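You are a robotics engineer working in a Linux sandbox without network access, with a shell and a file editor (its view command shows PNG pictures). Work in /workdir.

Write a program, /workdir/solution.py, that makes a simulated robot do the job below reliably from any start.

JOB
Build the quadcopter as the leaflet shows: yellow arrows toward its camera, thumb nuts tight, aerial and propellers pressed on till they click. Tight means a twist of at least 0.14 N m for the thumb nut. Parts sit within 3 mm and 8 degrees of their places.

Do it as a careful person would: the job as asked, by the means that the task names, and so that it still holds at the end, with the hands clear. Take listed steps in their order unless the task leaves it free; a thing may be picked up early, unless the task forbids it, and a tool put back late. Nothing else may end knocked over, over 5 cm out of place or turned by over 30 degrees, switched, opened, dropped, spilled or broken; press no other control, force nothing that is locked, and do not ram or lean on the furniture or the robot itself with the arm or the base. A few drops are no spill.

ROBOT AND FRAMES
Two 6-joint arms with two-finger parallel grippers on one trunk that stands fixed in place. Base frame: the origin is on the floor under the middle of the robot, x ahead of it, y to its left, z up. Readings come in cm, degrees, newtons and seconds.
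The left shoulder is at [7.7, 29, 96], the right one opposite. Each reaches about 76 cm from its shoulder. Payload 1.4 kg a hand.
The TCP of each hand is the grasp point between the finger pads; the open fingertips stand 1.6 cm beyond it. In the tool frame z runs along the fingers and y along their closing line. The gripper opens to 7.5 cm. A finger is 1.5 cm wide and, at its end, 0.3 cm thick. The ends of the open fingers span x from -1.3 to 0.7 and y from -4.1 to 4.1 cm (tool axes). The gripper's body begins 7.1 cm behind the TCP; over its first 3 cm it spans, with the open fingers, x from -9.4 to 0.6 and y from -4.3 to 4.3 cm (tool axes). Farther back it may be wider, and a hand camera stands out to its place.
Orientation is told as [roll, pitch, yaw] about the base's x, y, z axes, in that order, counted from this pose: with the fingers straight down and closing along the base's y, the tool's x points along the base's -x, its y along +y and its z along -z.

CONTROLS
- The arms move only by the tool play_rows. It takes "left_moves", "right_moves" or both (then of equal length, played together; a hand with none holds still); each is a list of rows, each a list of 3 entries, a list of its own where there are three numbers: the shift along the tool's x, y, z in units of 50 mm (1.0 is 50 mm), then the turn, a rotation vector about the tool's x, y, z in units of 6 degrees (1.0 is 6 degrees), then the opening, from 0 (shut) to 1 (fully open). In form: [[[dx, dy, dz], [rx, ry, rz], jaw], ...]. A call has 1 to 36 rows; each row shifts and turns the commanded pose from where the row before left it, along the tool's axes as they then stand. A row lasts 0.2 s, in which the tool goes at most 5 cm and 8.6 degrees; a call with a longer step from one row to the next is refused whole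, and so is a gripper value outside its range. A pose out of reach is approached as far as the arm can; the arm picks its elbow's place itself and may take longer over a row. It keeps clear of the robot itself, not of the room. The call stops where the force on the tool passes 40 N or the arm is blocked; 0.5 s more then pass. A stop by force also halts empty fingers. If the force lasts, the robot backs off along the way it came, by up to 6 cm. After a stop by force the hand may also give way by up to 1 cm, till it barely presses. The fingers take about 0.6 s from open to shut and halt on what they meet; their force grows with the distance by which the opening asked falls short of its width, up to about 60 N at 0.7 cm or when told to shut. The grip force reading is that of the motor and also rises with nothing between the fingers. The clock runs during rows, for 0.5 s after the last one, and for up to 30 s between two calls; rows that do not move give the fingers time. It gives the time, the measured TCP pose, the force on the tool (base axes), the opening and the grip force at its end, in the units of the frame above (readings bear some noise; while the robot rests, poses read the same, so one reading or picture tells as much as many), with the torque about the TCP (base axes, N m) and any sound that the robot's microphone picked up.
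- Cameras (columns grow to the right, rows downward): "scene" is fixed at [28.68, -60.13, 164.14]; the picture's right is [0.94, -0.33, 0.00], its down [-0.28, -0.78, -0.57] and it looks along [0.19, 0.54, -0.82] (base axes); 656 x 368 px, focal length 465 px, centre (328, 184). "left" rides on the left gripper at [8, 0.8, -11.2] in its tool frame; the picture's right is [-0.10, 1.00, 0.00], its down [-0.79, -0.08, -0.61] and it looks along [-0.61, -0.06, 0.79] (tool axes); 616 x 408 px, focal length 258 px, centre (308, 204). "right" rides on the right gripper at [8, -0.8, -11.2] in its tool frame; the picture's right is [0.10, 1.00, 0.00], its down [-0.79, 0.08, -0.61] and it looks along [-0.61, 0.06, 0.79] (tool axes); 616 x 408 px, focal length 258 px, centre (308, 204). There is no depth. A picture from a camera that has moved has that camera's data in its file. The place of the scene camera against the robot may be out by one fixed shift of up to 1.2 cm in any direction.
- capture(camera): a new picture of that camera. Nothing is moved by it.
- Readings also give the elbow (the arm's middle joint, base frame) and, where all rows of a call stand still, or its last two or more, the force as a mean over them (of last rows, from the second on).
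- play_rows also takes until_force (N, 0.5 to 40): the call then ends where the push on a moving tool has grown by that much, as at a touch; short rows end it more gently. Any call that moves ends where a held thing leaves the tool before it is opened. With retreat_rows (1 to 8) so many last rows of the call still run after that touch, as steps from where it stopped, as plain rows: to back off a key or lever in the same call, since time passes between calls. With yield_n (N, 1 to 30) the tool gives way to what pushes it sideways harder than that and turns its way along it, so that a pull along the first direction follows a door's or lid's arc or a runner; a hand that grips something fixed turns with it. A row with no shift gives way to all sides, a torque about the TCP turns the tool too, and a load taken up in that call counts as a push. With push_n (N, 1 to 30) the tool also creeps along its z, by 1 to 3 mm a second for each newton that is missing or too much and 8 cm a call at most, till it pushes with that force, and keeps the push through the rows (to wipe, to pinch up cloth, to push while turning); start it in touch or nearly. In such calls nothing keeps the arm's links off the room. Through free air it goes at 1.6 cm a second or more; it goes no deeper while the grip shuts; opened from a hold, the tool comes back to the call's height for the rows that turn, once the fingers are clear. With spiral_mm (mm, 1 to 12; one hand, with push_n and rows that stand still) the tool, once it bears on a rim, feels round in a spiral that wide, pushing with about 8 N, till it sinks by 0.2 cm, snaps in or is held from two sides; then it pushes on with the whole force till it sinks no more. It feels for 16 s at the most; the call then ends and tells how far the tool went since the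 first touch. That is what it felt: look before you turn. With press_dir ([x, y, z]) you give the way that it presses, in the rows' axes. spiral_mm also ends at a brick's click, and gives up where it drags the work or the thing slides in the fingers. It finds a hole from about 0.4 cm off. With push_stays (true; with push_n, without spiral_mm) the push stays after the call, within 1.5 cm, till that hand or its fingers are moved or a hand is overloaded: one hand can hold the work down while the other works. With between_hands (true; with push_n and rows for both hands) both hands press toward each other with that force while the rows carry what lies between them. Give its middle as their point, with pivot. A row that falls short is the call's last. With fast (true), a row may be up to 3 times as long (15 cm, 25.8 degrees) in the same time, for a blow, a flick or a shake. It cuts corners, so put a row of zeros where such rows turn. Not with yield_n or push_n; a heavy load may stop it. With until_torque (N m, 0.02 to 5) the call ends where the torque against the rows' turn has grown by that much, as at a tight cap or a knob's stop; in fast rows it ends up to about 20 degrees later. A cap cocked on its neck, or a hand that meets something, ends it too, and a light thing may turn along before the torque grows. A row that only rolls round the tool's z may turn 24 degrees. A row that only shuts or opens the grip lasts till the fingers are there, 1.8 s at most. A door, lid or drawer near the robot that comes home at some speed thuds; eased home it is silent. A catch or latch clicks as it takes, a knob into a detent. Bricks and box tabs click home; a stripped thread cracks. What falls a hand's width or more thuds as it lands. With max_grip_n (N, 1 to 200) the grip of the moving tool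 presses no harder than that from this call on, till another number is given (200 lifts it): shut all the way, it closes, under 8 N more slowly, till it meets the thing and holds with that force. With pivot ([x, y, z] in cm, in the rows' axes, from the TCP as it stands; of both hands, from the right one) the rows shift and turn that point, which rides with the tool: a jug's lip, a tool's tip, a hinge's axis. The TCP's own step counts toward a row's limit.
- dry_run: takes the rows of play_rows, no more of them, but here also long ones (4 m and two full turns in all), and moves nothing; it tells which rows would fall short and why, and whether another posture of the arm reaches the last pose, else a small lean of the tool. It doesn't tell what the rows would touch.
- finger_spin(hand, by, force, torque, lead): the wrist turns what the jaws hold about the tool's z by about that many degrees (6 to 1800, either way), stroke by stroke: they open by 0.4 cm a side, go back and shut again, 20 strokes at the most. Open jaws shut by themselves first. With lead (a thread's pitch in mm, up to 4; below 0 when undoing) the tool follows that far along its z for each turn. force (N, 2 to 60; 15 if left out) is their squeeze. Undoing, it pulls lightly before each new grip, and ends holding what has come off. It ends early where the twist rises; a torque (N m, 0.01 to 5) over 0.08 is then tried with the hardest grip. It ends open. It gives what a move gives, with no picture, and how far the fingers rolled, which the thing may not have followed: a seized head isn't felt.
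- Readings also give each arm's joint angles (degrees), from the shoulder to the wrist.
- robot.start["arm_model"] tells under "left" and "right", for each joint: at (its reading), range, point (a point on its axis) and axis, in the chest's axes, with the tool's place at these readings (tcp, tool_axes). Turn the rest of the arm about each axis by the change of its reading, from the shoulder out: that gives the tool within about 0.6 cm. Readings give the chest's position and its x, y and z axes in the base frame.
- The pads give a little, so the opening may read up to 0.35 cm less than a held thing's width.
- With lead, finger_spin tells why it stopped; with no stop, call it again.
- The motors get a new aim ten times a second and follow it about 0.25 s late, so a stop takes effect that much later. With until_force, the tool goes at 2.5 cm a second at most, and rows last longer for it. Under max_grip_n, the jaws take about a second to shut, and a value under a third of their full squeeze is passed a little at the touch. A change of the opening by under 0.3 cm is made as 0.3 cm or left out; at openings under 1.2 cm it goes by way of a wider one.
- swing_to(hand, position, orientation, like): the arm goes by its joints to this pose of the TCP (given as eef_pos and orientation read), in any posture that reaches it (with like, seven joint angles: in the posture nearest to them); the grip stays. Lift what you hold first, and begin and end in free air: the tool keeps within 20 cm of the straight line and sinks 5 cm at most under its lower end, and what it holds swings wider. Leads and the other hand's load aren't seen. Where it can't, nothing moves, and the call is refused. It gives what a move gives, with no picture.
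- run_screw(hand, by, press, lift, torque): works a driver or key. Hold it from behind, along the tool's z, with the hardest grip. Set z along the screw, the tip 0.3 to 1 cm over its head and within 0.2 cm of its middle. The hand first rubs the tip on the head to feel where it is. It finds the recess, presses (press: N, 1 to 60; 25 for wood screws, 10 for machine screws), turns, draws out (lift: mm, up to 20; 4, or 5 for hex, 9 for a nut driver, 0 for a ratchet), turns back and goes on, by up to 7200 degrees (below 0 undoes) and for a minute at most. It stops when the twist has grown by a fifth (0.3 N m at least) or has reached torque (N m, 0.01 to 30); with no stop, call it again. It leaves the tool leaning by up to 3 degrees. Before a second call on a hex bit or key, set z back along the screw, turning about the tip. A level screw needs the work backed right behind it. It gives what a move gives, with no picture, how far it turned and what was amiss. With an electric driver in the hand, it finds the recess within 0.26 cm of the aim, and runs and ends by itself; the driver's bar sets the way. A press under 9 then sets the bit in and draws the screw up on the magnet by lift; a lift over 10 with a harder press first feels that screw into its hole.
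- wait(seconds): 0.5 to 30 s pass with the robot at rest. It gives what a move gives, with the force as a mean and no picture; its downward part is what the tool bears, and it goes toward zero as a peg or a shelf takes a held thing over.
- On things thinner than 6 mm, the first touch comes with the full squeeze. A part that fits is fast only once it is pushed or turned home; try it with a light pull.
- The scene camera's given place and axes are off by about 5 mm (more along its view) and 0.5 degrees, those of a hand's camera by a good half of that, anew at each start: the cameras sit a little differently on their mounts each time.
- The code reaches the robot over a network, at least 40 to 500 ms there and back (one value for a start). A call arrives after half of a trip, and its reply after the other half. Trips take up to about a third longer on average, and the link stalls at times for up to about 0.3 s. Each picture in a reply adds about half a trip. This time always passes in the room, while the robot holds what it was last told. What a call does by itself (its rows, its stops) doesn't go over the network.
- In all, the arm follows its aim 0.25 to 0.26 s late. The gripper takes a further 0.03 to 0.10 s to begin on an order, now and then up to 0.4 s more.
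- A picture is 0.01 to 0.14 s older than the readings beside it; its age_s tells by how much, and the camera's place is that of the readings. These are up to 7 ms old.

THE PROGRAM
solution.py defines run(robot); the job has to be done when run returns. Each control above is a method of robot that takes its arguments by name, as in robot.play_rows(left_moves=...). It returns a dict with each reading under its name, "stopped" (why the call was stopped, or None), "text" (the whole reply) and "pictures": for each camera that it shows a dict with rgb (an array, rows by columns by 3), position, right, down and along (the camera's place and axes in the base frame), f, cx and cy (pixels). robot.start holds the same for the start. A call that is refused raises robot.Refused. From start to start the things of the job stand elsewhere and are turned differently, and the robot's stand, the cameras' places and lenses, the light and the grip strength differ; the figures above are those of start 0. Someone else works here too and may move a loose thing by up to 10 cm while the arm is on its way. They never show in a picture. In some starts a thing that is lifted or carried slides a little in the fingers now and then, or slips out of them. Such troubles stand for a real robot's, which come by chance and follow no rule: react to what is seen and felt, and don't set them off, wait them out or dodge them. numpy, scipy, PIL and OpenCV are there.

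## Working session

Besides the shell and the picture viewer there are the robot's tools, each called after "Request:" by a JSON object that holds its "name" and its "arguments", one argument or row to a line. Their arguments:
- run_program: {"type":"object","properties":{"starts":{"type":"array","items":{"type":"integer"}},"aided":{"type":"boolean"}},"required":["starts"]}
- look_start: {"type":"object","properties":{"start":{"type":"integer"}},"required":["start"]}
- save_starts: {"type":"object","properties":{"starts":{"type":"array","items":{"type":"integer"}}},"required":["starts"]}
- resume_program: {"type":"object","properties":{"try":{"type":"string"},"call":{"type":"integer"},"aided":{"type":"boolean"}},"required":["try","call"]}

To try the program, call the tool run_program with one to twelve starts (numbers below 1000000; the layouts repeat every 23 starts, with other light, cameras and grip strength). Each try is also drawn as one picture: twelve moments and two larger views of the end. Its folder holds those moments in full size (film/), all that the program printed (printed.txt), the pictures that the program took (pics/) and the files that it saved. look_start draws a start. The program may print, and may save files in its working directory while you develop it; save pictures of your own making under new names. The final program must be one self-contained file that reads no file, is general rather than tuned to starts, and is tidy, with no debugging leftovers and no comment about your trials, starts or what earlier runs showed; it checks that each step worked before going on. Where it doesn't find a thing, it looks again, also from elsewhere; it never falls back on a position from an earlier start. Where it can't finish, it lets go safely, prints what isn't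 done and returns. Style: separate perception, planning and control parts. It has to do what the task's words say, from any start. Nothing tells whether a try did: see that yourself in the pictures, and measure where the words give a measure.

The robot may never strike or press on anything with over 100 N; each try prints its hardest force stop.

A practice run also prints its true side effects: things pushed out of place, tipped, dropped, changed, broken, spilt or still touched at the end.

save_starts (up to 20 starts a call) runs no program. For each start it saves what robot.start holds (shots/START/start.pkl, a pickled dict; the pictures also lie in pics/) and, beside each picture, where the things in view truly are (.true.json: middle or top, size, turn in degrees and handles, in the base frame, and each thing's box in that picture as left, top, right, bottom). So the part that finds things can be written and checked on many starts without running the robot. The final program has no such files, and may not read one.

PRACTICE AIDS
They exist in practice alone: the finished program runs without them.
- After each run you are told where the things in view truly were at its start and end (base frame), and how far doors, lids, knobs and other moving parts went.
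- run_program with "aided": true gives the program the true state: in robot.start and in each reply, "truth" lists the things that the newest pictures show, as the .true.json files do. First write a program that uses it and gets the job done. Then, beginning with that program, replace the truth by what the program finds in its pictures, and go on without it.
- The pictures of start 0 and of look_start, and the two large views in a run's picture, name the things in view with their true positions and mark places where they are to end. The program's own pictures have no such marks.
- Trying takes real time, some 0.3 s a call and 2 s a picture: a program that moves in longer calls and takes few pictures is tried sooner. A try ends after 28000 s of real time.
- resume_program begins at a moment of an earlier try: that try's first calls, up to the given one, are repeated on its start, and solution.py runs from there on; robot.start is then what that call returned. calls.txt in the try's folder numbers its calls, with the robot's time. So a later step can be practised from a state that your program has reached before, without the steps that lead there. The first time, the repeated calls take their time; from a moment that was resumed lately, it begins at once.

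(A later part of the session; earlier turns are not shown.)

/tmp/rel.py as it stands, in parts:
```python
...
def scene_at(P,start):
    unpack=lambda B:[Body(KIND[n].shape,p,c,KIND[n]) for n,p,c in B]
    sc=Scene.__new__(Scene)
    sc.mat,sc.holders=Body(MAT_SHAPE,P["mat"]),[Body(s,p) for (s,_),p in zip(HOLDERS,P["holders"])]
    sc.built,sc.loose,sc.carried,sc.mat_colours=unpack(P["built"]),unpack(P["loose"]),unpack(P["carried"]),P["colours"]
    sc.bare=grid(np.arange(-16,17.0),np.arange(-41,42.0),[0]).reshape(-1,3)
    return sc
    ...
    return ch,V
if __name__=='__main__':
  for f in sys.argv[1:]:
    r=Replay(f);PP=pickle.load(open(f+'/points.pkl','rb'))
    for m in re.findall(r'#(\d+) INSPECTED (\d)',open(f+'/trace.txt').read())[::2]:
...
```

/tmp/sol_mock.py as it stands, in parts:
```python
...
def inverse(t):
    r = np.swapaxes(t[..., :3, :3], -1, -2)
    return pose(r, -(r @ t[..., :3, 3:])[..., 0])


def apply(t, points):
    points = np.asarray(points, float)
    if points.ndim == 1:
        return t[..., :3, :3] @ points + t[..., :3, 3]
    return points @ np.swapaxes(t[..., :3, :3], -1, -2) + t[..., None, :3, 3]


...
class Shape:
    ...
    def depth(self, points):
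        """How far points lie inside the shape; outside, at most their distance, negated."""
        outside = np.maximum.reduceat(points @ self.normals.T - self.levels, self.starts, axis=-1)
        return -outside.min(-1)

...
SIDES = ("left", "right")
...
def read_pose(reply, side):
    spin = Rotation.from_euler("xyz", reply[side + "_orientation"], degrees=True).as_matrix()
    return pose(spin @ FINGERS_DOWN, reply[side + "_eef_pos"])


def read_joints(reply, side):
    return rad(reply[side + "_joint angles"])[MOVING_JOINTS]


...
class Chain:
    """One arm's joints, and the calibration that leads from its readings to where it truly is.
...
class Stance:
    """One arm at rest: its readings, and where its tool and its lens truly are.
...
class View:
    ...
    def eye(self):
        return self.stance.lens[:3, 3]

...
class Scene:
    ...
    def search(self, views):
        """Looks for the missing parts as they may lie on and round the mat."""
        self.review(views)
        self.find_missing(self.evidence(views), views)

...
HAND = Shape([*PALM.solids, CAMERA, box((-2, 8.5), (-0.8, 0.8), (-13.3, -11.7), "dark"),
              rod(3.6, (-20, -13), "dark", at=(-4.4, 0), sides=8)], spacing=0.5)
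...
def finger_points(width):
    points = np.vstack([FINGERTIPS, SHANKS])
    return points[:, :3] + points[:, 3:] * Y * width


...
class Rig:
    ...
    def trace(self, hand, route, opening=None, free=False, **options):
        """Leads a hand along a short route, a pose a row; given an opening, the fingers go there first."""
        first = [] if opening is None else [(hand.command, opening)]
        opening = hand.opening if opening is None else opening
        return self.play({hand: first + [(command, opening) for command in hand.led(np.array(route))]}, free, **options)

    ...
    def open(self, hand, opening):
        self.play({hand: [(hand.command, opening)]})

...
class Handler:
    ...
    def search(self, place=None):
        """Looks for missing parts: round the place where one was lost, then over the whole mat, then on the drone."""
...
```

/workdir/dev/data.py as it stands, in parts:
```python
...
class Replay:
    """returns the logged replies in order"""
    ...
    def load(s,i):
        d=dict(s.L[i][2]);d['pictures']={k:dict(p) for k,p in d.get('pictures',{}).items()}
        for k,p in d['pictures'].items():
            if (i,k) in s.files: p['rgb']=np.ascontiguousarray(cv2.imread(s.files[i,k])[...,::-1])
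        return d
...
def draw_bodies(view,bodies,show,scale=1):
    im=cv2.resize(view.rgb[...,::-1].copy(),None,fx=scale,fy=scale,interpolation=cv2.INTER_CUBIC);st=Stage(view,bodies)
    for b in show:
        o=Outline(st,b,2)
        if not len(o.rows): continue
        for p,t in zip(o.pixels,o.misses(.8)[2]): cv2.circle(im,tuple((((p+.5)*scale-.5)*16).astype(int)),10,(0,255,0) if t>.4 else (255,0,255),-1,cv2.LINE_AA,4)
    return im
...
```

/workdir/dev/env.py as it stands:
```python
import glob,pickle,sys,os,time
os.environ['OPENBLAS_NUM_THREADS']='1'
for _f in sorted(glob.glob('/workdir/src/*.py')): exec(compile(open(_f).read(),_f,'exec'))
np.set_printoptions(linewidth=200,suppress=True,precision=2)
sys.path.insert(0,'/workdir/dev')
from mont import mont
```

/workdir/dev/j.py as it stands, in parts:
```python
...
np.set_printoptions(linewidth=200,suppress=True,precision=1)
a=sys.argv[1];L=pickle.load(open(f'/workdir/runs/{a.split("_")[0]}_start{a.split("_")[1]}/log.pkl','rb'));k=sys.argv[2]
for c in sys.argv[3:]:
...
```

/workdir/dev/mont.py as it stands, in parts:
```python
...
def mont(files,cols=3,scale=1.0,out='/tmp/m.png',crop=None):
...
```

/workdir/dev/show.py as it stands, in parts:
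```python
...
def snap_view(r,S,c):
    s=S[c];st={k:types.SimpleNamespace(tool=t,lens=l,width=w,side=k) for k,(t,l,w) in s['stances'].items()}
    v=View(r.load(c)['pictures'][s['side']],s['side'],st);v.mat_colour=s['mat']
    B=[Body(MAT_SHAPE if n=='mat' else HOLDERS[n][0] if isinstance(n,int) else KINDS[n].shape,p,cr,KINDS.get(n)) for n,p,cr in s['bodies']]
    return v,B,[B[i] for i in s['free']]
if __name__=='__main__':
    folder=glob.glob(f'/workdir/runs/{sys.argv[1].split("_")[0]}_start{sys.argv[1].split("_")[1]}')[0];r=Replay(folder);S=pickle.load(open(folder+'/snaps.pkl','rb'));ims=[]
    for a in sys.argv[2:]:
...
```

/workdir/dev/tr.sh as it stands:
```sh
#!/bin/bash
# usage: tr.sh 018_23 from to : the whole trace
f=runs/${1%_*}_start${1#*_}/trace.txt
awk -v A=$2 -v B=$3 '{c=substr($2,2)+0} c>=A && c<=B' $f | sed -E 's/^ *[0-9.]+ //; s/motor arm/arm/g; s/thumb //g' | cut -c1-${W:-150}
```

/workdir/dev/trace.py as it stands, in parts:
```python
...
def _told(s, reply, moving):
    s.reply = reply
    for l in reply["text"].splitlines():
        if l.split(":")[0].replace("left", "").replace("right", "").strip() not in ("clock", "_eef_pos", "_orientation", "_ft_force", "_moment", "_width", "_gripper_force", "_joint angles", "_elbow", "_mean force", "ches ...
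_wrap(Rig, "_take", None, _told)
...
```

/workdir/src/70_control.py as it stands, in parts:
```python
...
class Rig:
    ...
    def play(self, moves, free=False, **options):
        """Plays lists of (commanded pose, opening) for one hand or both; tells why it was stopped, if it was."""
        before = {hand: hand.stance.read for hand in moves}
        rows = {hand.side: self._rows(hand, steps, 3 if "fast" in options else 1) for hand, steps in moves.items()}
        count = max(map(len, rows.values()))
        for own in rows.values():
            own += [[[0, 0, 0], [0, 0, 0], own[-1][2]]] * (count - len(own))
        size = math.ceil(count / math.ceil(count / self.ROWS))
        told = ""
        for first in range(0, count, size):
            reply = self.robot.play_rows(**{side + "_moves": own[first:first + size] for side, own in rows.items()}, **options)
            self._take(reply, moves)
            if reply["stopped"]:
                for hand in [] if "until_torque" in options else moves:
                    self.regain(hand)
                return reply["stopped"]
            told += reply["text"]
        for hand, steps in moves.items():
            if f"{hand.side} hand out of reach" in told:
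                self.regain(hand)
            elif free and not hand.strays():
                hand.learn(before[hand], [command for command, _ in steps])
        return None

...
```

View /tmp/m.png

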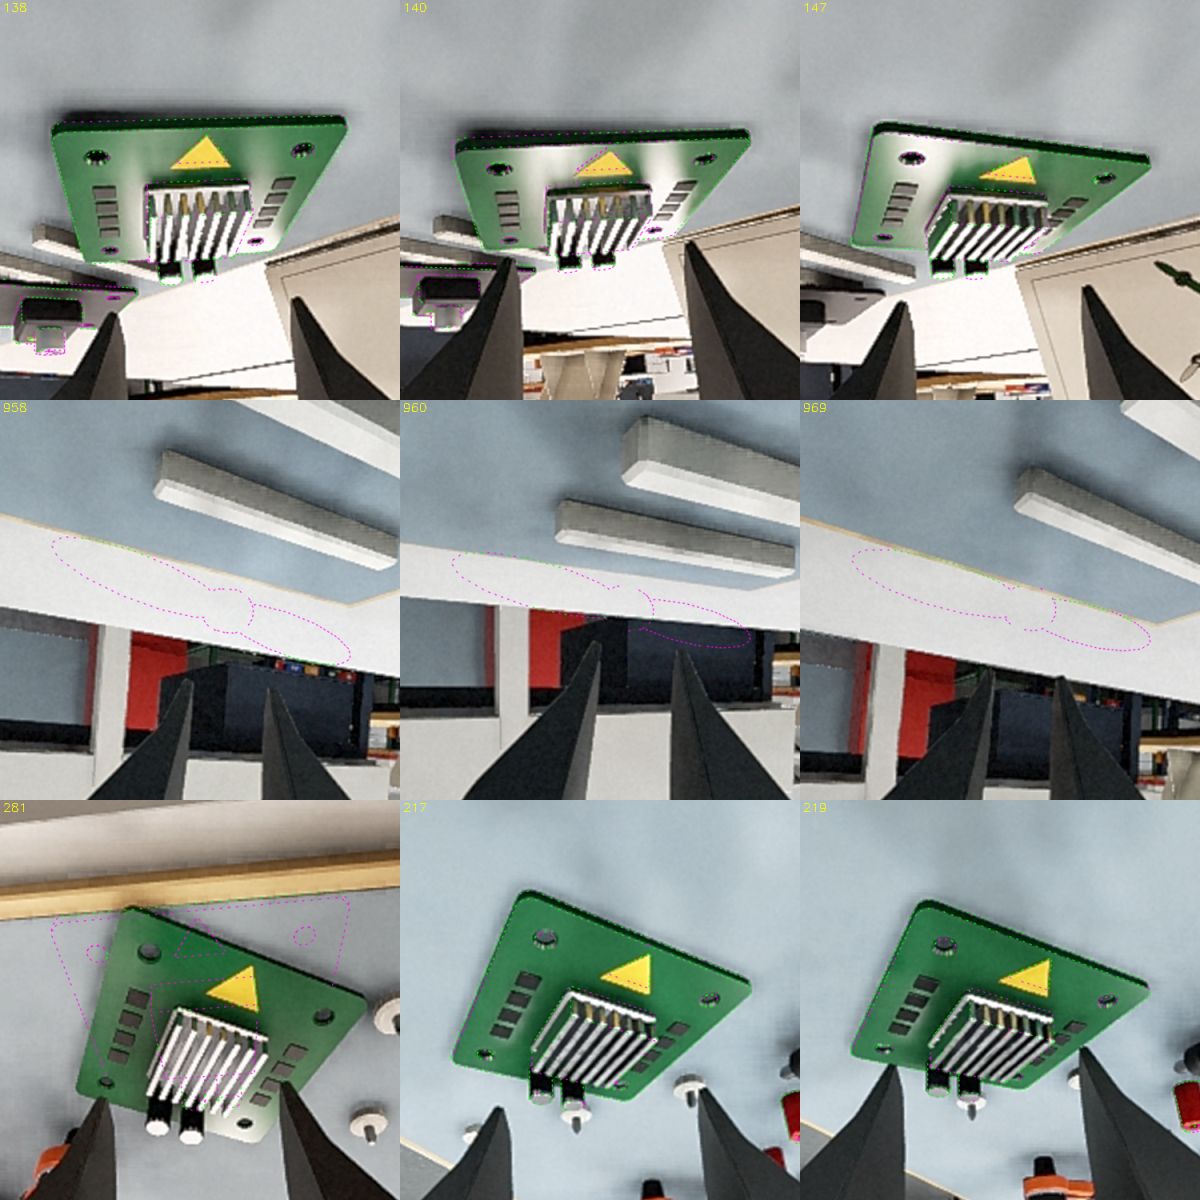

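```bash
cd /workdir; grep -H "IN HAND" runs/022_start*/trace.txt | sed 's/runs.022_start//; s/.trace.txt://' | awk '{printf "%s | ", $0} NR%2==0{print ""}' | sed -E 's/ +[0-9.]+ #/ #/g; s/IN HAND//g'; echo; python3 - <<'E'
import re,glob,collections,numpy as np
S=collections.defaultdict(list)
for f in glob.glob('/workdir/runs/022_start*/trace.txt'):
    if 'start59' in f: continue
    L=open(f).read().split('\n');sc=None
    for i,l in enumerate(L):
        if ' MOVE ' in l and 'NO MOVE' not in l: m=re.search(r'MOVE (.*?) (left|right) \(.*?\) L(-?\d+)',l);sc=None
        if ' refit ' in l and sc is None: sc=float(re.search(r' ([\d.]+) \[',l).group(1))
        if 'taken True' in l: S[m.group(1)].append((sc,int(m.group(3))))
for k,v in S.items(): print(k,len(v),sorted(v)[:7],'neg leans',sorted(l for _,l in v if l<-22))
E
W=200 dev/tr.sh 022_65 56 80 | grep -v "glide\|measure" | head -12
```

```text
59 #275  [-3.4 -0.8 -3. 0.5 -2.6 0.5] 0.19 | 59 #306  [-12.8 0.9 -14.3 0.2 -24.8 -0.9] 0.21 | 
59 #333  [-6.6 0.1 6.3 0.3 1.1 0. ] 0.21 | 59 #410  [-2.4 0. 4.2 0.2 0. -0.8] 0.19 | 
59 #426  [ 5.5 -0.7 -7.7 1.8 16.9 0.5] 0.30 | 59 #555  [ 3.9 -0.4 -1.9 0.7 15.8 0.3] 0.26 | 
60 #543  [ 0.2 -0.3 3.7 0.7 11.8 0.5] 0.46 | #777  [ -2.6 0.1 -6.6 -0.2 -71.1 -0.1] 0.31 | 
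61 #169  [ 0. -2.8 -4.8 -2.7 7. -2.9] 0.24 | #914  [ 0.1 0.3 -0.9 1.9 -8.4 3.7] 0.22 | 
611863.1 #990  [-2.8 4.3 3.7 5. 1.9 23.7] 0.56 | #1061  [ 0.2 0.6 -0.5 -1.4 25.1 -0.7] 0.48 | 
612082.4 #1116  [ 2.2 0.6 -4.4 -8. -0.4 -4.5] 0.26 | 62 #177  [ 2.4 6. -0.3 -16.5 3.3 -8.7] 0.32 | 
62 #314  [-1.5 0.8 -1.7 -1.4 -8.6 -0.2] 0.33 | 64 #233  [-8.6 -0.7 7.8 0.8 4.5 0.5] 0.42 | 
641332.5 #729  [-1.2 4.8 1. 0.4 -2.4 6.3] 0.36 | #913  [ 0.5 -0.5 0.7 2. 3.7 5.4] 0.29 | 
641593.6 #915  [ 1.9 0.4 -3.4 4.7 -2.7 2.9] 0.30 | 65 #270  [ 11.2 8.1 -0.9 -24.4 13.2 -15.6] 0.26 | 
66 #44  [ 0.1 0. 3.6 0.1 2.8 -0. ] 0.22 | 66 #401  [ -1.3 -0.6 3.7 -10.9 2.3 -5.1] 0.22 | 
671546.7 #718  [ 0.1 0.3 -0.1 -0.6 1.2 0.9] 0.31 | #967  [ 1.9 0. -1.4 -0.1 53.8 1.2] 0.41 | 
681587.6 #908  [ -0.4 1. -1. -4.8 1.7 -11.2] 0.30 | 69 #47  [-13.1 1.2 10.6 -1.1 2. -0.7] 0.23 | 
69 #104  [-5.8 0.2 5.5 -0.6 1.6 -0.1] 0.33 | 69 #339  [ 5.7 -1.9 -6.1 4.7 33.1 -1.6] 0.32 | 
69 #343  [ -1.2 1. -0.5 -2.3 -15.8 2.4] 0.40 | #983  [ -3.6 -1.8 5.4 -0.7 0.3 -12.6] 0.62 | 
70 #232  [-2.2 0.1 -1.7 -0.2 -2.2 0. ] 0.27 | 70 #309  [-1. -0.1 1.5 3.9 0.2 2.5] 0.29 | 
70 #507  [-2.5 1.1 1.5 4.8 28.3 -6.7] 0.59 | 
power board 22 [(0.2, 50), (0.23, 50), (0.25, 30), (0.25, 35), (0.28, 30), (0.28, 30), (0.28, 50)] neg leans []
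thumb nut 32 [(0.13, 66), (0.15, 34), (0.2, 45), (0.23, 41), (0.25, 30), (0.26, 16), (0.26, 50)] neg leans []
spacer 40 [(0.34, 40), (0.36, -16), (0.36, 38), (0.38, 19), (0.38, 35), (0.38, 40), (0.4, 35)] neg leans [-30]
blue motor arm 29 [(0.28, 54), (0.32, 53), (0.38, 46), (0.38, 49), (0.38, 51), (0.38, 54), (0.39, 19)] neg leans []
orange motor arm 30 [(0.21, 40), (0.22, 41), (0.22, 46), (0.25, 41), (0.25, 41), (0.25, 42), (0.26, 30)] neg leans []
green propeller 30 [(0.2, 60), (0.32, 3), (0.36, -43), (0.36, -3), (0.38, 10), (0.39, 39), (0.42, -35)] neg leans [-43, -42, -35, -34, -32, -32, -27, -27, -24]
controller deck 16 [(0.15, 47), (0.15, 50), (0.21, 40), (0.23, 35), (0.23, 39), (0.25, 35), (0.26, 45)] neg leans []
aerial 13 [(0.13, 59), (0.22, -55), (0.26, -38), (0.27, -32), (0.3, 43), (0.34, 34), (0.36, -35)] neg leans [-55, -39, -38, -35, -34, -34, -33, -32]
white propeller 22 [(0.1, 52), (0.12, 44), (0.17, 53), (0.18, 43), (0.36, -35), (0.37, 46), (0.4, 30)] neg leans [-35, -33, -33, -29]
#56 !! left hand out of reach, approached as far as the arm can: row 3 (row 3: the arm would meet the other arm; short by 0.5 cm and 0.0 degrees)
#56 !! REGAIN left [ 3.8 0.5 39.4 0.3 -1.4 -0.2]
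#57 press 12 2 part [-1.2 -1. 30. -0. 0.2 -0.2] F [ 3.7 -2.6 0.1] 
#60 !! left hand out of reach, approached as far as the arm can: row 4 (row 4: the arm would meet the other arm; short by 0.8 cm and 3.0 degrees)
#60 !! REGAIN left [ 4.2 0.9 6.4 0.7 -3.5 2.5]
#61 press 21 2 part [ 0.6 0.6 4.6 -0. -2.4 2.5] F [ 0.9 -0.9 -1.3] 
#62 !! left hand out of reach, approached as far as the arm can: row 3 (row 3: the arm would meet the other arm; short by 0.4 cm and 0.0 degrees)
#62 !! REGAIN left [ 8.6 1.6 39.9 0.6 -2.8 0. ]
#63 press 12 3 part [ 0.7 -0. 26.6 0.1 -0.3 0. ] F [ 1. -1.1 -0.9] 
#66 !! left hand out of reach, approached as far as the arm can: row 1 (row 1: the arm would meet the other arm; short by 0.5 cm and 0.0 degrees)
#66 !! REGAIN left [ 6.5 3.6 11. 1.2 -2.1 -0.1]
#67 press 21 3 part [-0.3 1.1 3.5 0.3 -0.2 -0.1] F [-0.6 0.7 -0.5] 
```

```bash
cd /workdir; cat > /tmp/blk.py <<'E'
exec(open('/tmp/rel.py').read().split("if __name__")[0])
for s,side,calls in ((67,'right',(982,985,997,1018,1030)),(67,'right',(892,894)),(61,'right',(969,971,1094,1096)),(61,'left',(865,867,780,782)),(64,'left',(772,774))):
    f=f'/workdir/runs/022_start{s}';r=Replay(f);PP=pickle.load(open(f+'/points.pkl','rb'))
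    for c in calls:
        while r.L[c][0]!='play_rows': c-=1
        P=PP[max(k for k in PP if k<c)];sc=scene_at(P,r.start);ch=Chain(r.start,side);ch.calibration=P['hands'][SIDES.index(side)][0];d=r.L[c][2]
        st=Stance(ch,read_pose(d,side),read_joints(d,side),d[side+'_width'],np.eye(4));T=st.tool
        pts=np.vstack([HAND.cloud,finger_points(st.width)]);W=apply(T,pts);out=[]
        for b in [sc.mat,*sc.holders,*sc.built,*sc.loose]:
            D=-b.shape.depth(apply(inverse(b.pose),W));k=D.argmin()
            if D[k]<1.3: out.append('%s %.2f at %s'%(b.kind.name[-5:] if b.kind else 'mat' if b is sc.mat else 'holder',D[k],pts[k].round(1)))
        k=np.argmin(apply(T,HAND.cloud)[:,2])
        print(s,c,'L%.0f'%np.degrees(np.arcsin(-T[2,0])),'F',np.round(d[side+'_ft_force']),'M',d[side+'_moment'],'j',np.round(np.degrees(st.joints)),'palm %.2f'%(apply(T,HAND.cloud)[k,2]-75),HAND.cloud[k].round(1),out)
E
python3 /tmp/blk.py 2>&1 | cut -c1-330
```

```text
67 982 L-44 F [-9.  2. 12.] M [1.29, 0.41, 0.64] j [  15.   42.  122.    4.  133. -106.] palm 1.20 [-8.5 -3.9 -6. ] ['mat 1.20 at [-8.5 -3.9 -6. ]', 'holder 1.16 at [-2.  -1.7 -0.4]', 'eller 1.08 at [-1.8 -4.3 -8.3]']
67 985 L-43 F [-13.   6.  22.] M [2.76, 0.69, 1.5] j [  14.   42.  122.    4.  131. -108.] palm 1.15 [-8.5 -3.9 -6. ] ['mat 1.04 at [-0.6 -1.8  1.6]', 'holder 0.99 at [-2.4 -1.6 -0.9]', 'eller 1.00 at [-0.8 -4.3 -7.3]', 'eller 0.94 at [0.6 1.6 1.6]']
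67 997 L-39 F [-5.  4.  8.] M [0.94, 0.18, 0.43] j [  12.   42.  119.    7.  127. -108.] palm 1.22 [-8.5 -3.9 -6. ] ['mat 0.28 at [-0.6 -1.9  1.6]', 'holder 0.88 at [-3.3 -1.7 -1.8]', 'eller 1.07 at [-0.2 -3.9 -7.1]', 'eller 0.65 at [0.6 1.7 1.6]']
67 1018 L-38 F [-8.  3. 12.] M [1.39, 0.25, 0.73] j [  12.   42.  119.    7.  127. -108.] palm 1.20 [-8.5 -3.9 -6. ] ['mat 0.26 at [-0.6 -1.9  1.6]', 'holder 0.78 at [-3.3 -1.7 -1.8]', 'eller 1.07 at [-0.2 -4.3 -7.1]', 'eller 0.80 at [0.6 1.6 1.6]']
67 1030 L-39 F [-7.  4. 13.] M [1.5, 0.36, 0.8] j [  12.   42.  120.    6.  127. -108.] palm 1.17 [-8.5 -3.9 -6. ] ['mat 0.27 at [-0.6 -1.9  1.6]', 'holder 0.63 at [-3.3 -1.7 -1.8]', 'eller 1.04 at [-2.2 -4.3 -9. ]', 'eller 0.83 at [0.6 1.6 1.6]']
67 892 L-40 F [-2.  2.  2.] M [0.01, 0.11, 0.0] j [  40.   40.  125.    0.  128. -100.] palm 0.69 [-8.5  3.9 -6. ] ['mat 0.27 at [-0.6  1.9  1.6]', 'eller 0.80 at [0.  1.6 1.6]']
67 894 L-40 F [-4.  4.  6.] M [-0.06, 0.13, -0.06] j [  39.   41.  126.   -2.  128. -101.] palm 0.56 [-8.5  3.9 -6. ] ['mat 0.23 at [-0.6  1.9  1.6]', 'eller 0.47 at [ 0.6 -1.9  1.6]']
61 968 L-42 F [-9. -8.  2.] M [0.13, -0.04, -0.05] j [ 32.  81.  34.  74. 129. -66.] palm 2.02 [-8.5  3.9 -6. ] ['holder 0.90 at [-4.1 -2.  -2.6]', 'holder 1.00 at [-5.4  2.3 -4. ]', 'eller 0.40 at [-6.6 -4.3 -9. ]', 'eller 1.06 at [0.6 1.5 1.6]']
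61 971 L-42 F [-3. -2.  1.] M [-0.01, -0.04, 0.04] j [ 33.  78.  43.  66. 131. -67.] palm 1.20 [-8.5  3.9 -6. ] ['mat 1.15 at [-0.6  1.5  1.6]', 'holder 0.45 at [-4.1 -2.  -2.6]', 'holder 0.51 at [-5.3  3.2 -4.1]', 'eller 0.35 at [-6.2 -4.3 -9. ]', 'eller 1.14 at [0.6 1.3 1.6]']
61 1094 L-43 F [-3. -1.  6.] M [-0.76, 0.02, -0.33] j [-8. 53. 95. 26. 46. 96.] palm 1.03 [-8.5  3.9 -6. ] ['mat 1.03 at [-8.5  3.9 -6. ]', 'holder 0.95 at [-2.9 -1.7 -1.7]']
61 1096 L-42 F [-2. -5.  9.] M [-1.27, 0.23, -0.61] j [-7. 53. 95. 26. 48. 98.] palm 0.94 [-8.5  3.9 -6. ] ['mat 0.79 at [-0.6  1.9  1.6]', 'holder 0.82 at [-2.9 -1.7 -2. ]', 'eller 1.10 at [ 0.6 -1.6  1.6]']
61 865 L-37 F [ 0.  0. -0.] M [-0.01, 0.01, 0.0] j [-15.  53.  94.  50.  59.  68.] palm 1.64 [-8.5 -3.9 -6. ] ['mat 0.50 at [-0.6 -1.9  1.6]', 'holder 0.46 at [-5.4 -2.6 -4. ]', 'holder 0.70 at [-5.4  2.6 -4. ]', 'eller 1.18 at [-0.2 -3.9 -6. ]', 'eller 0.52 at [0.6 1.9 1.6]']
61 867 L-38 F [1. 2. 5.] M [0.4, -0.09, 0.05] j [-15.  54.  93.  50.  58.  68.] palm 1.46 [-8.5 -3.9 -6. ] ['mat 0.54 at [-0.6 -1.9  1.6]', 'holder 0.36 at [-5.4 -2.6 -4. ]', 'holder 0.63 at [-5.4  2.6 -4. ]', 'eller 1.25 at [-0.2 -3.9 -6. ]', 'eller 0.47 at [0.6 1.9 1.6]']
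61 780 L-17 F [-7.  4. 15.] M [1.24, -0.85, 0.74] j [ 16.  36. 112.  26.  76. 108.] palm 6.18 [-8.5  3.9 -6. ] ['r arm 0.89 at [-8.2 -3.9 -6. ]', 'eller 0.92 at [-9.4 -4.3 -7.1]', 'erial 0.61 at [-1.   2.7  1. ]']
61 782 L-17 F [-5.  4. 16.] M [1.23, -0.73, 0.71] j [ 16.  36. 112.  26.  76. 108.] palm 6.17 [-8.5  3.9 -6. ] ['r arm 0.88 at [-8.2 -3.9 -6. ]', 'eller 0.91 at [-9.4 -4.3 -7.1]', 'erial 0.59 at [-1.   2.7  1. ]']
64 772 L-34 F [3. 1. 1.] M [0.04, -0.02, -0.05] j [14. 66. 64. 70. 62. 41.] palm 1.92 [-8.5  3.9 -6. ] ['mat 0.19 at [-0.6  1.8  1.6]', 'holder 1.02 at [-9.4  1.5 -7.1]', 'holder 0.75 at [-6.4  3.9 -5. ]', 'eller 0.65 at [ 0.6 -1.8  1.6]']
64 774 L-34 F [6. 0. 4.] M [0.18, 0.04, -0.07] j [14. 67. 63. 70. 62. 41.] palm 1.80 [-8.5  3.9 -6. ] ['mat 0.14 at [-0.6  1.8  1.6]', 'holder 0.92 at [-9.4  1.5 -7.1]', 'holder 0.65 at [-6.4  3.9 -5. ]', 'eller 0.54 at [ 0.6 -1.8  1.6]']
```

```bash
cd /workdir; cat > /tmp/ov.py <<'E'
exec(open('/workdir/dev/show.py').read().split("if __name__")[0])
a=sys.argv[1];folder=f'/workdir/runs/{a.split("_")[0]}_start{a.split("_")[1]}';r=Replay(folder);S=pickle.load(open(folder+'/snaps.pkl','rb'));ims=[]
for c in map(int,sys.argv[2:]):
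    v,B,F=snap_view(r,S,c);im=draw_bodies(v,B,B,1.15);cv2.putText(im,str(c),(3,14),0,.5,(0,255,255),1);ims.append(im)
mont(ims,2)
E
python3 /tmp/ov.py 022_67 980 992; cat src/30_kinematics.py | head -120
```

```text
# ====================================================================================== kinematics

SIDES = ("left", "right")
FINGERS_DOWN = np.diag([-1.0, 1.0, -1.0])
MOVING_JOINTS = [0, 1, 3, 4, 5, 6]
FULL_OPENING = 7.5


def read_pose(reply, side):
    spin = Rotation.from_euler("xyz", reply[side + "_orientation"], degrees=True).as_matrix()
    return pose(spin @ FINGERS_DOWN, reply[side + "_eef_pos"])


def read_joints(reply, side):
    return rad(reply[side + "_joint angles"])[MOVING_JOINTS]


def lens_pose(picture):
    axes = np.array([picture["right"], picture["down"], picture["along"]]).T
    return pose(Rotation.from_matrix(axes).as_matrix(), picture["position"])


class Chain:
    """One arm's joints, and the calibration that leads from its readings to where it truly is.

    The calibration holds six joint offsets, the give of four joints under the hand's weight, and the
    steps from the stated to the true place of the camera on the hand and of the arm in the room.
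    """
    STRETCHED = rad([0, 90, 0, 0, 90, 0])
    INWARD = rad(58)  # Swung farther inward, the arm would meet the trunk.
    STIFFNESS = np.array([8000, 8000, 8000, 1000, 1000, 1000])  # N cm for each radian
    USUAL = np.r_[np.zeros(6), rad([0.008, 0.0, 0.035, 0.04]), np.zeros(12)]
    SPREAD = np.r_[rad([1, 1.5, 1.5, 2.5, 2, 2]), rad([0.01, 0.01, 0.03, 0.04]),
                   [0.25] * 3, rad([0.3] * 3), [0.8] * 3, rad([1.0] * 3)]

    def __init__(self, start, side):
        model = start["arm_model"][side]
        chest = pose(np.array(start["chest axes"]).T, start["chest position"])
        self.side, self.sign = side, 1 if side == "left" else -1
        self.rest = rad(model["at"])[MOVING_JOINTS]
        self.limits = rad(model["range"])[MOVING_JOINTS]
        self.limits[0, 1] = self.INWARD
        self.points = apply(chest, np.array(model["point"])[MOVING_JOINTS])
        self.axes = unit(np.array(model["axis"])[MOVING_JOINTS] @ chest[:3, :3].T)
        self.tool = chest @ pose(Rotation.from_matrix(np.array(model["tool_axes"]).T).as_matrix(), model["tcp"])
        self.mount = inverse(read_pose(start, side)) @ lens_pose(start["pictures"][side])
        self.calibration = self.USUAL.copy()
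        tool, points, _ = self.forward(self.STRETCHED)
        self.foot = np.r_[points[0, :2], points[1, 2]]
        upper, fore = points[2] - points[1], points[3] - points[2]
        wrist = np.array([points[4, 0], points[5, 1], points[5, 2]])
        self.lengths = points[1, 0] - points[0, 0], norm(upper), norm(fore), wrist[0] - points[3, 0]
        self.crook = math.atan2(fore[2], fore[0])
        self.wrist = apply(inverse(tool), wrist)

    def forward(self, joints):
        """The tool's pose, and a point on and the direction of each joint's axis."""
        t, points, axes = np.eye(4), [], []
        for i in range(6):
            t = t @ turn(self.axes[i], joints[..., i] - self.rest[i], self.points[i])
            points.append(apply(t, self.points[i]))
            axes.append(t[..., :3, :3] @ self.axes[i])
        return t @ self.tool, np.stack(points, -2), np.stack(axes, -2)

    def solve(self, tool):
        """The joint angles that forward takes to these poses, and how much longer the arm could stretch there."""
        step, upper, fore, hand = self.lengths
        x, y, z = np.moveaxis(apply(tool, self.wrist) - self.foot, -1, 0)
        out = np.hypot(x, y)
        across = (x[..., None] * tool[..., 1, :3] - y[..., None] * tool[..., 0, :3]) / out[..., None]
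        pitch = np.arctan2(-tool[..., 2, 2], (x * tool[..., 0, 2] + y * tool[..., 1, 2]) / out)
        out, up = out - step - hand * np.cos(pitch), z + hand * np.sin(pitch)
        span = np.hypot(out, up)
        bend = np.arccos(np.clip((span ** 2 - upper ** 2 - fore ** 2) / (2 * upper * fore), -1, 1))
        shoulder = np.arctan2(out, up) - np.arctan2(fore * np.sin(bend), upper + fore * np.cos(bend))
        elbow = bend + self.crook
        joints = [-self.sign * np.arctan2(y, x), shoulder, elbow, wrap(pitch + np.pi / 2 - shoulder - elbow),
                  np.pi / 2 + self.sign * np.arcsin(np.clip(across[..., 2], -1, 1)),
                  self.sign * np.arctan2(-across[..., 0], across[..., 1])]
        return np.stack(joints, -1), upper + fore - span

    def _loads(self, joints):
        """The lever of the hand's weight about the four joints that give under it."""
        tool, points, axes = self.forward(joints)
        lever = apply(tool, [-3, 0, -9])[..., None, :] - points
        return np.sum(axes * np.cross(lever, -Z), -1)[..., 1:5]

    def slack(self, joints):
        """True joint angles less the read ones."""
        error = np.zeros(np.shape(joints)) + self.calibration[:6]
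        error[..., 1:5] += self.calibration[6:10] * self._loads(joints)
        return error

    def joints_for(self, tool):
        """The joint readings at which the tool truly has these poses."""
        true = self.solve(inverse(self.placement()) @ tool)[0]
        return true - self.slack(true)

    def room(self, tool):
        """How far the tool can move at these poses before the arm meets a limit (below 0: out of reach)."""
        true, spare = self.solve(inverse(self.placement()) @ tool)
        joints = true - self.calibration[:6]
        to_limit = np.minimum(joints - self.limits[:, 0], self.limits[:, 1] - joints).min(-1) - rad(1)
        to_straight = joints[..., 2] - self.crook - rad(12)
        return np.minimum(np.minimum(spare - 0.25, 10 * to_straight), 20 * to_limit)

    def within_limits(self, joints, margin, least_bend):
        """The nearest joint angles that keep off the limits; too straight an arm is bent with its wrist nearly in place."""
        _, upper, fore, _ = self.lengths
        bending = np.array([0, -fore, upper + fore, -upper, 0, 0]) / (upper + fore)
        joints = joints + bending * np.maximum(self.crook + least_bend - joints[..., 2:3], 0)
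        return np.clip(joints, self.limits[:, 0] + margin, self.limits[:, 1] - margin)

    def reachable(self, tools):
        """These poses, with those out of reach replaced by what the joints' limits allow."""
        nearest = self.true_tool(self.within_limits(self.joints_for(tools), rad(1), rad(12)))
        return np.where(self.room(tools)[:, None, None] < 0, nearest, tools)
```

View /tmp/m.png

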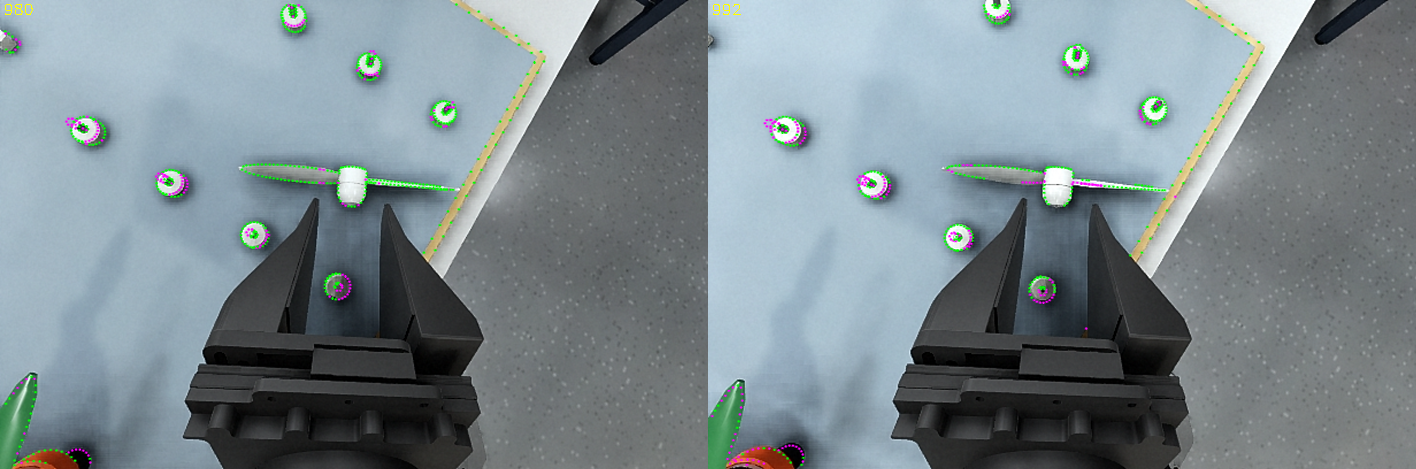

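```bash
cd /workdir; W=170 dev/tr.sh 022_65 260 279 | grep -v "glide"; python3 dev/show.py 022_65 265 268 270 273 279 | tail -1; sed -n 1,60p dev/mock.py; cat /tmp/m2.py
```

```text
#260 SEARCHED gone [] found [] missing []
#260 MOVE power board right (66.0,-3.8,77.1) L50 b40 -> (40.5,24.6,77.2) L50 b91 spot cost 12.6
#261 travel right True [-1.4 -1.3 2.2 -0. 0.1 -0.2] other (58.6,23.6,91.7) L2 b-111
#262 refit power board 0.20 [-1.7 0.2 1.7 0.6 -1.2 -0.2]
#270 IN HAND [ 11.2 8.1 -0.9 -24.4 13.2 -15.6] 0.26
#270 taken True w 3.28/3.36 [ 12.1 7.6 0. -23.9 13.9 -15.6]
#270 ADAPTED [ 12.1 7.6 0. -23.9 13.9 -15.6] None None
#271 travel right True [-1.6 -1.8 -2. -0.4 0.4 -0.1] other (44.1,39.9,95.8) L15 b-0
#279 refit power board 0.10 [-1.1 -1.6 -1.6 -5.1 6.2 -2.3]
#279 MOVE power board left (40.1,27.0,77.3) L14 b-1 -> (55.2,12.2,80.1) L20 b0 power board cost 1.9
# a kinematic stand-in: the survey is replayed from the log, later pictures are blank
exec(open('/workdir/dev/env.py').read());exec(open('/workdir/dev/data.py').read())
for f in ('rec','keys','trace'): exec(open(f'/workdir/dev/{f}.py').read())
class Mock:
    class Refused(Exception): pass
    def __init__(s,n):
        s.start=pickle.load(open(f'/workdir/shots/{n}/start.pkl','rb'));s.ch={k:Chain(s.start,k) for k in SIDES}
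        s.T={k:read_pose(s.start,k) for k in SIDES};s.w={k:7.5 for k in SIDES};s.clock=0;s.grip=1;s.n=0;s.worst=[]
    def play_rows(s,**kw):
        d={'stopped':'torque' if 'until_torque' in kw and s.n%5>2 else None,'text':'','heard':'snap'};s.n=s.n+1 if 'until_torque' in kw else s.n if s.n<19 else 0
        for k in SIDES:
            rows=kw.get(k+'_moves',[])
            for r in rows:
                assert norm(r[0])<=1.0001*(1+2*("fast" in kw)) and norm(r[1])*6<=8.6*(1+2*("fast" in kw)) and 0<=r[2]<=1,r
                s.T[k]=s.T[k]@nudge(np.r_[np.array(r[0])*5,np.array(r[1])*rad(6)]);s.w[k]=r[2]*7.5 if r[2] else s.grip
                room=s.ch[k].room(s.T[k])
                if room<-0.5: s.worst.append((k,round(s.clock),round(float(room),1)))
            n=len(rows) if rows else locals().get('n',0)
            j=np.degrees(s.ch[k].joints_for(s.T[k]))
            d.update({k+'_eef_pos':s.T[k][:3,3].tolist(),k+'_orientation':Rotation.from_matrix(s.T[k][:3,:3]@FINGERS_DOWN).as_euler('xyz',degrees=True).tolist(),
                k+'_joint angles':np.insert(j,2,0).tolist(),k+'_width':s.w[k],k+'_ft_force':[0,0,0],k+'_moment':[0,0,0.3*(s.n>16)],k+'_gripper_force':0})
        s.clock+=0.2*n+0.7;d['clock']=s.clock;return d
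    def swing_to(s,**kw): return s.play_rows()
    def capture(s,camera):
        s.clock+=.25;p=dict(s.start['pictures'][camera]);p['rgb']=np.full_like(p['rgb'],150);return {'pictures':{camera:p}}
def mocked(n):
    m=Mock(n);b=_B[0]=Builder(Recorder(m));ch,V,sc=load_scene(n);sc.carried=[];sc.mat_colours={}
    for h in b.rig.hands: h.chain.calibration=ch[h.side].calibration;h.stance.refresh()
    sc.chains=[h.chain for h in b.rig.hands]
    sc.built[0].pose=shift(*sc.built[0].pose[:3,3])@turn(Z,heading(sc.built[0].pose[:3,0]))
    b.scene=sc;b.planner=Planner(sc);b.steps=leaflet_steps(sc.built[0])
    return m,b
agreement=lambda *a:0.5
_take=Handler.take
def _mock_take(s,h,mv):
    s.rig.robot._r.grip=mv.width-.1;return _take(s,h,mv)
Builder.take=_mock_take
def _holds(s,at):
    if s.part: s.part.pose=s.goal
    return s.part is not None
Slot.holds=_holds
Hand.learn=lambda *a:None
Hand.FRICTION=Hand.FRICTION*1e-3
_K=[1.0]
Chain.lead=(lambda f: lambda *a,**k: _K[0]*f(*a,**k))(Chain.lead)
def _stiff(f):
    def g(*a):
        _K[0]=1e-3
        try: return f(*a)
        finally: _K[0]=1.0
    return g
Fitter.lower=_stiff(Fitter.lower)
Fitter.holds_fast=(lambda f: lambda *a: f(*a) or True)(Fitter.holds_fast)
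Seat.aside_of=lambda s,at:0
# runs the built solution.py against the replayed survey + kinematic mock, as a smoke test
import sys,pickle,glob,os
os.environ['OPENBLAS_NUM_THREADS']='1'
os.chdir('/tmp');exec(open('/workdir/solution.py').read());exec(open('/workdir/dev/data.py').read())
src=open('/workdir/dev/mock.py').read();exec(src[src.index('class Mock'):src.index('def mocked')])
n=int(sys.argv[1]);m=Mock(n)
def _begin(b):
    ch,V,sc=load_scene(n)
    for h in b.rig.hands: h.chain.calibration=ch[h.side].calibration;h.stance.refresh()
    sc.chains=[h.chain for h in b.rig.hands];sc.built[0].pose=shift(*sc.built[0].pose[:3,3])@turn(Z,heading(sc.built[0].pose[:3,0]))
    b.scene=sc;b.planner=Planner(sc);b.steps=leaflet_steps(sc.built[0]);sc.carried=[];sc.mat_colours={};b.go_home();return True
Builder.begin=_begin
exec(src[src.index('agreement=lambda'):])
run(m);print('\n'.join(l for l in LOG if len(sys.argv)>2 or 'MOVE' in l or 'Trace' in l or 'False' in l));print(m.clock,m.worst)Traceback (most recent call last):
  File "/workdir/dev/show.py", line 14, in <module>
    d=r.load(c)['pictures'];im=cv2.resize(next(iter(d.values()))['rgb'][...,::-1],(500,331))
                                          ~~~~^^^^^^^^^^^^^^^^^^
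StopIteration
```

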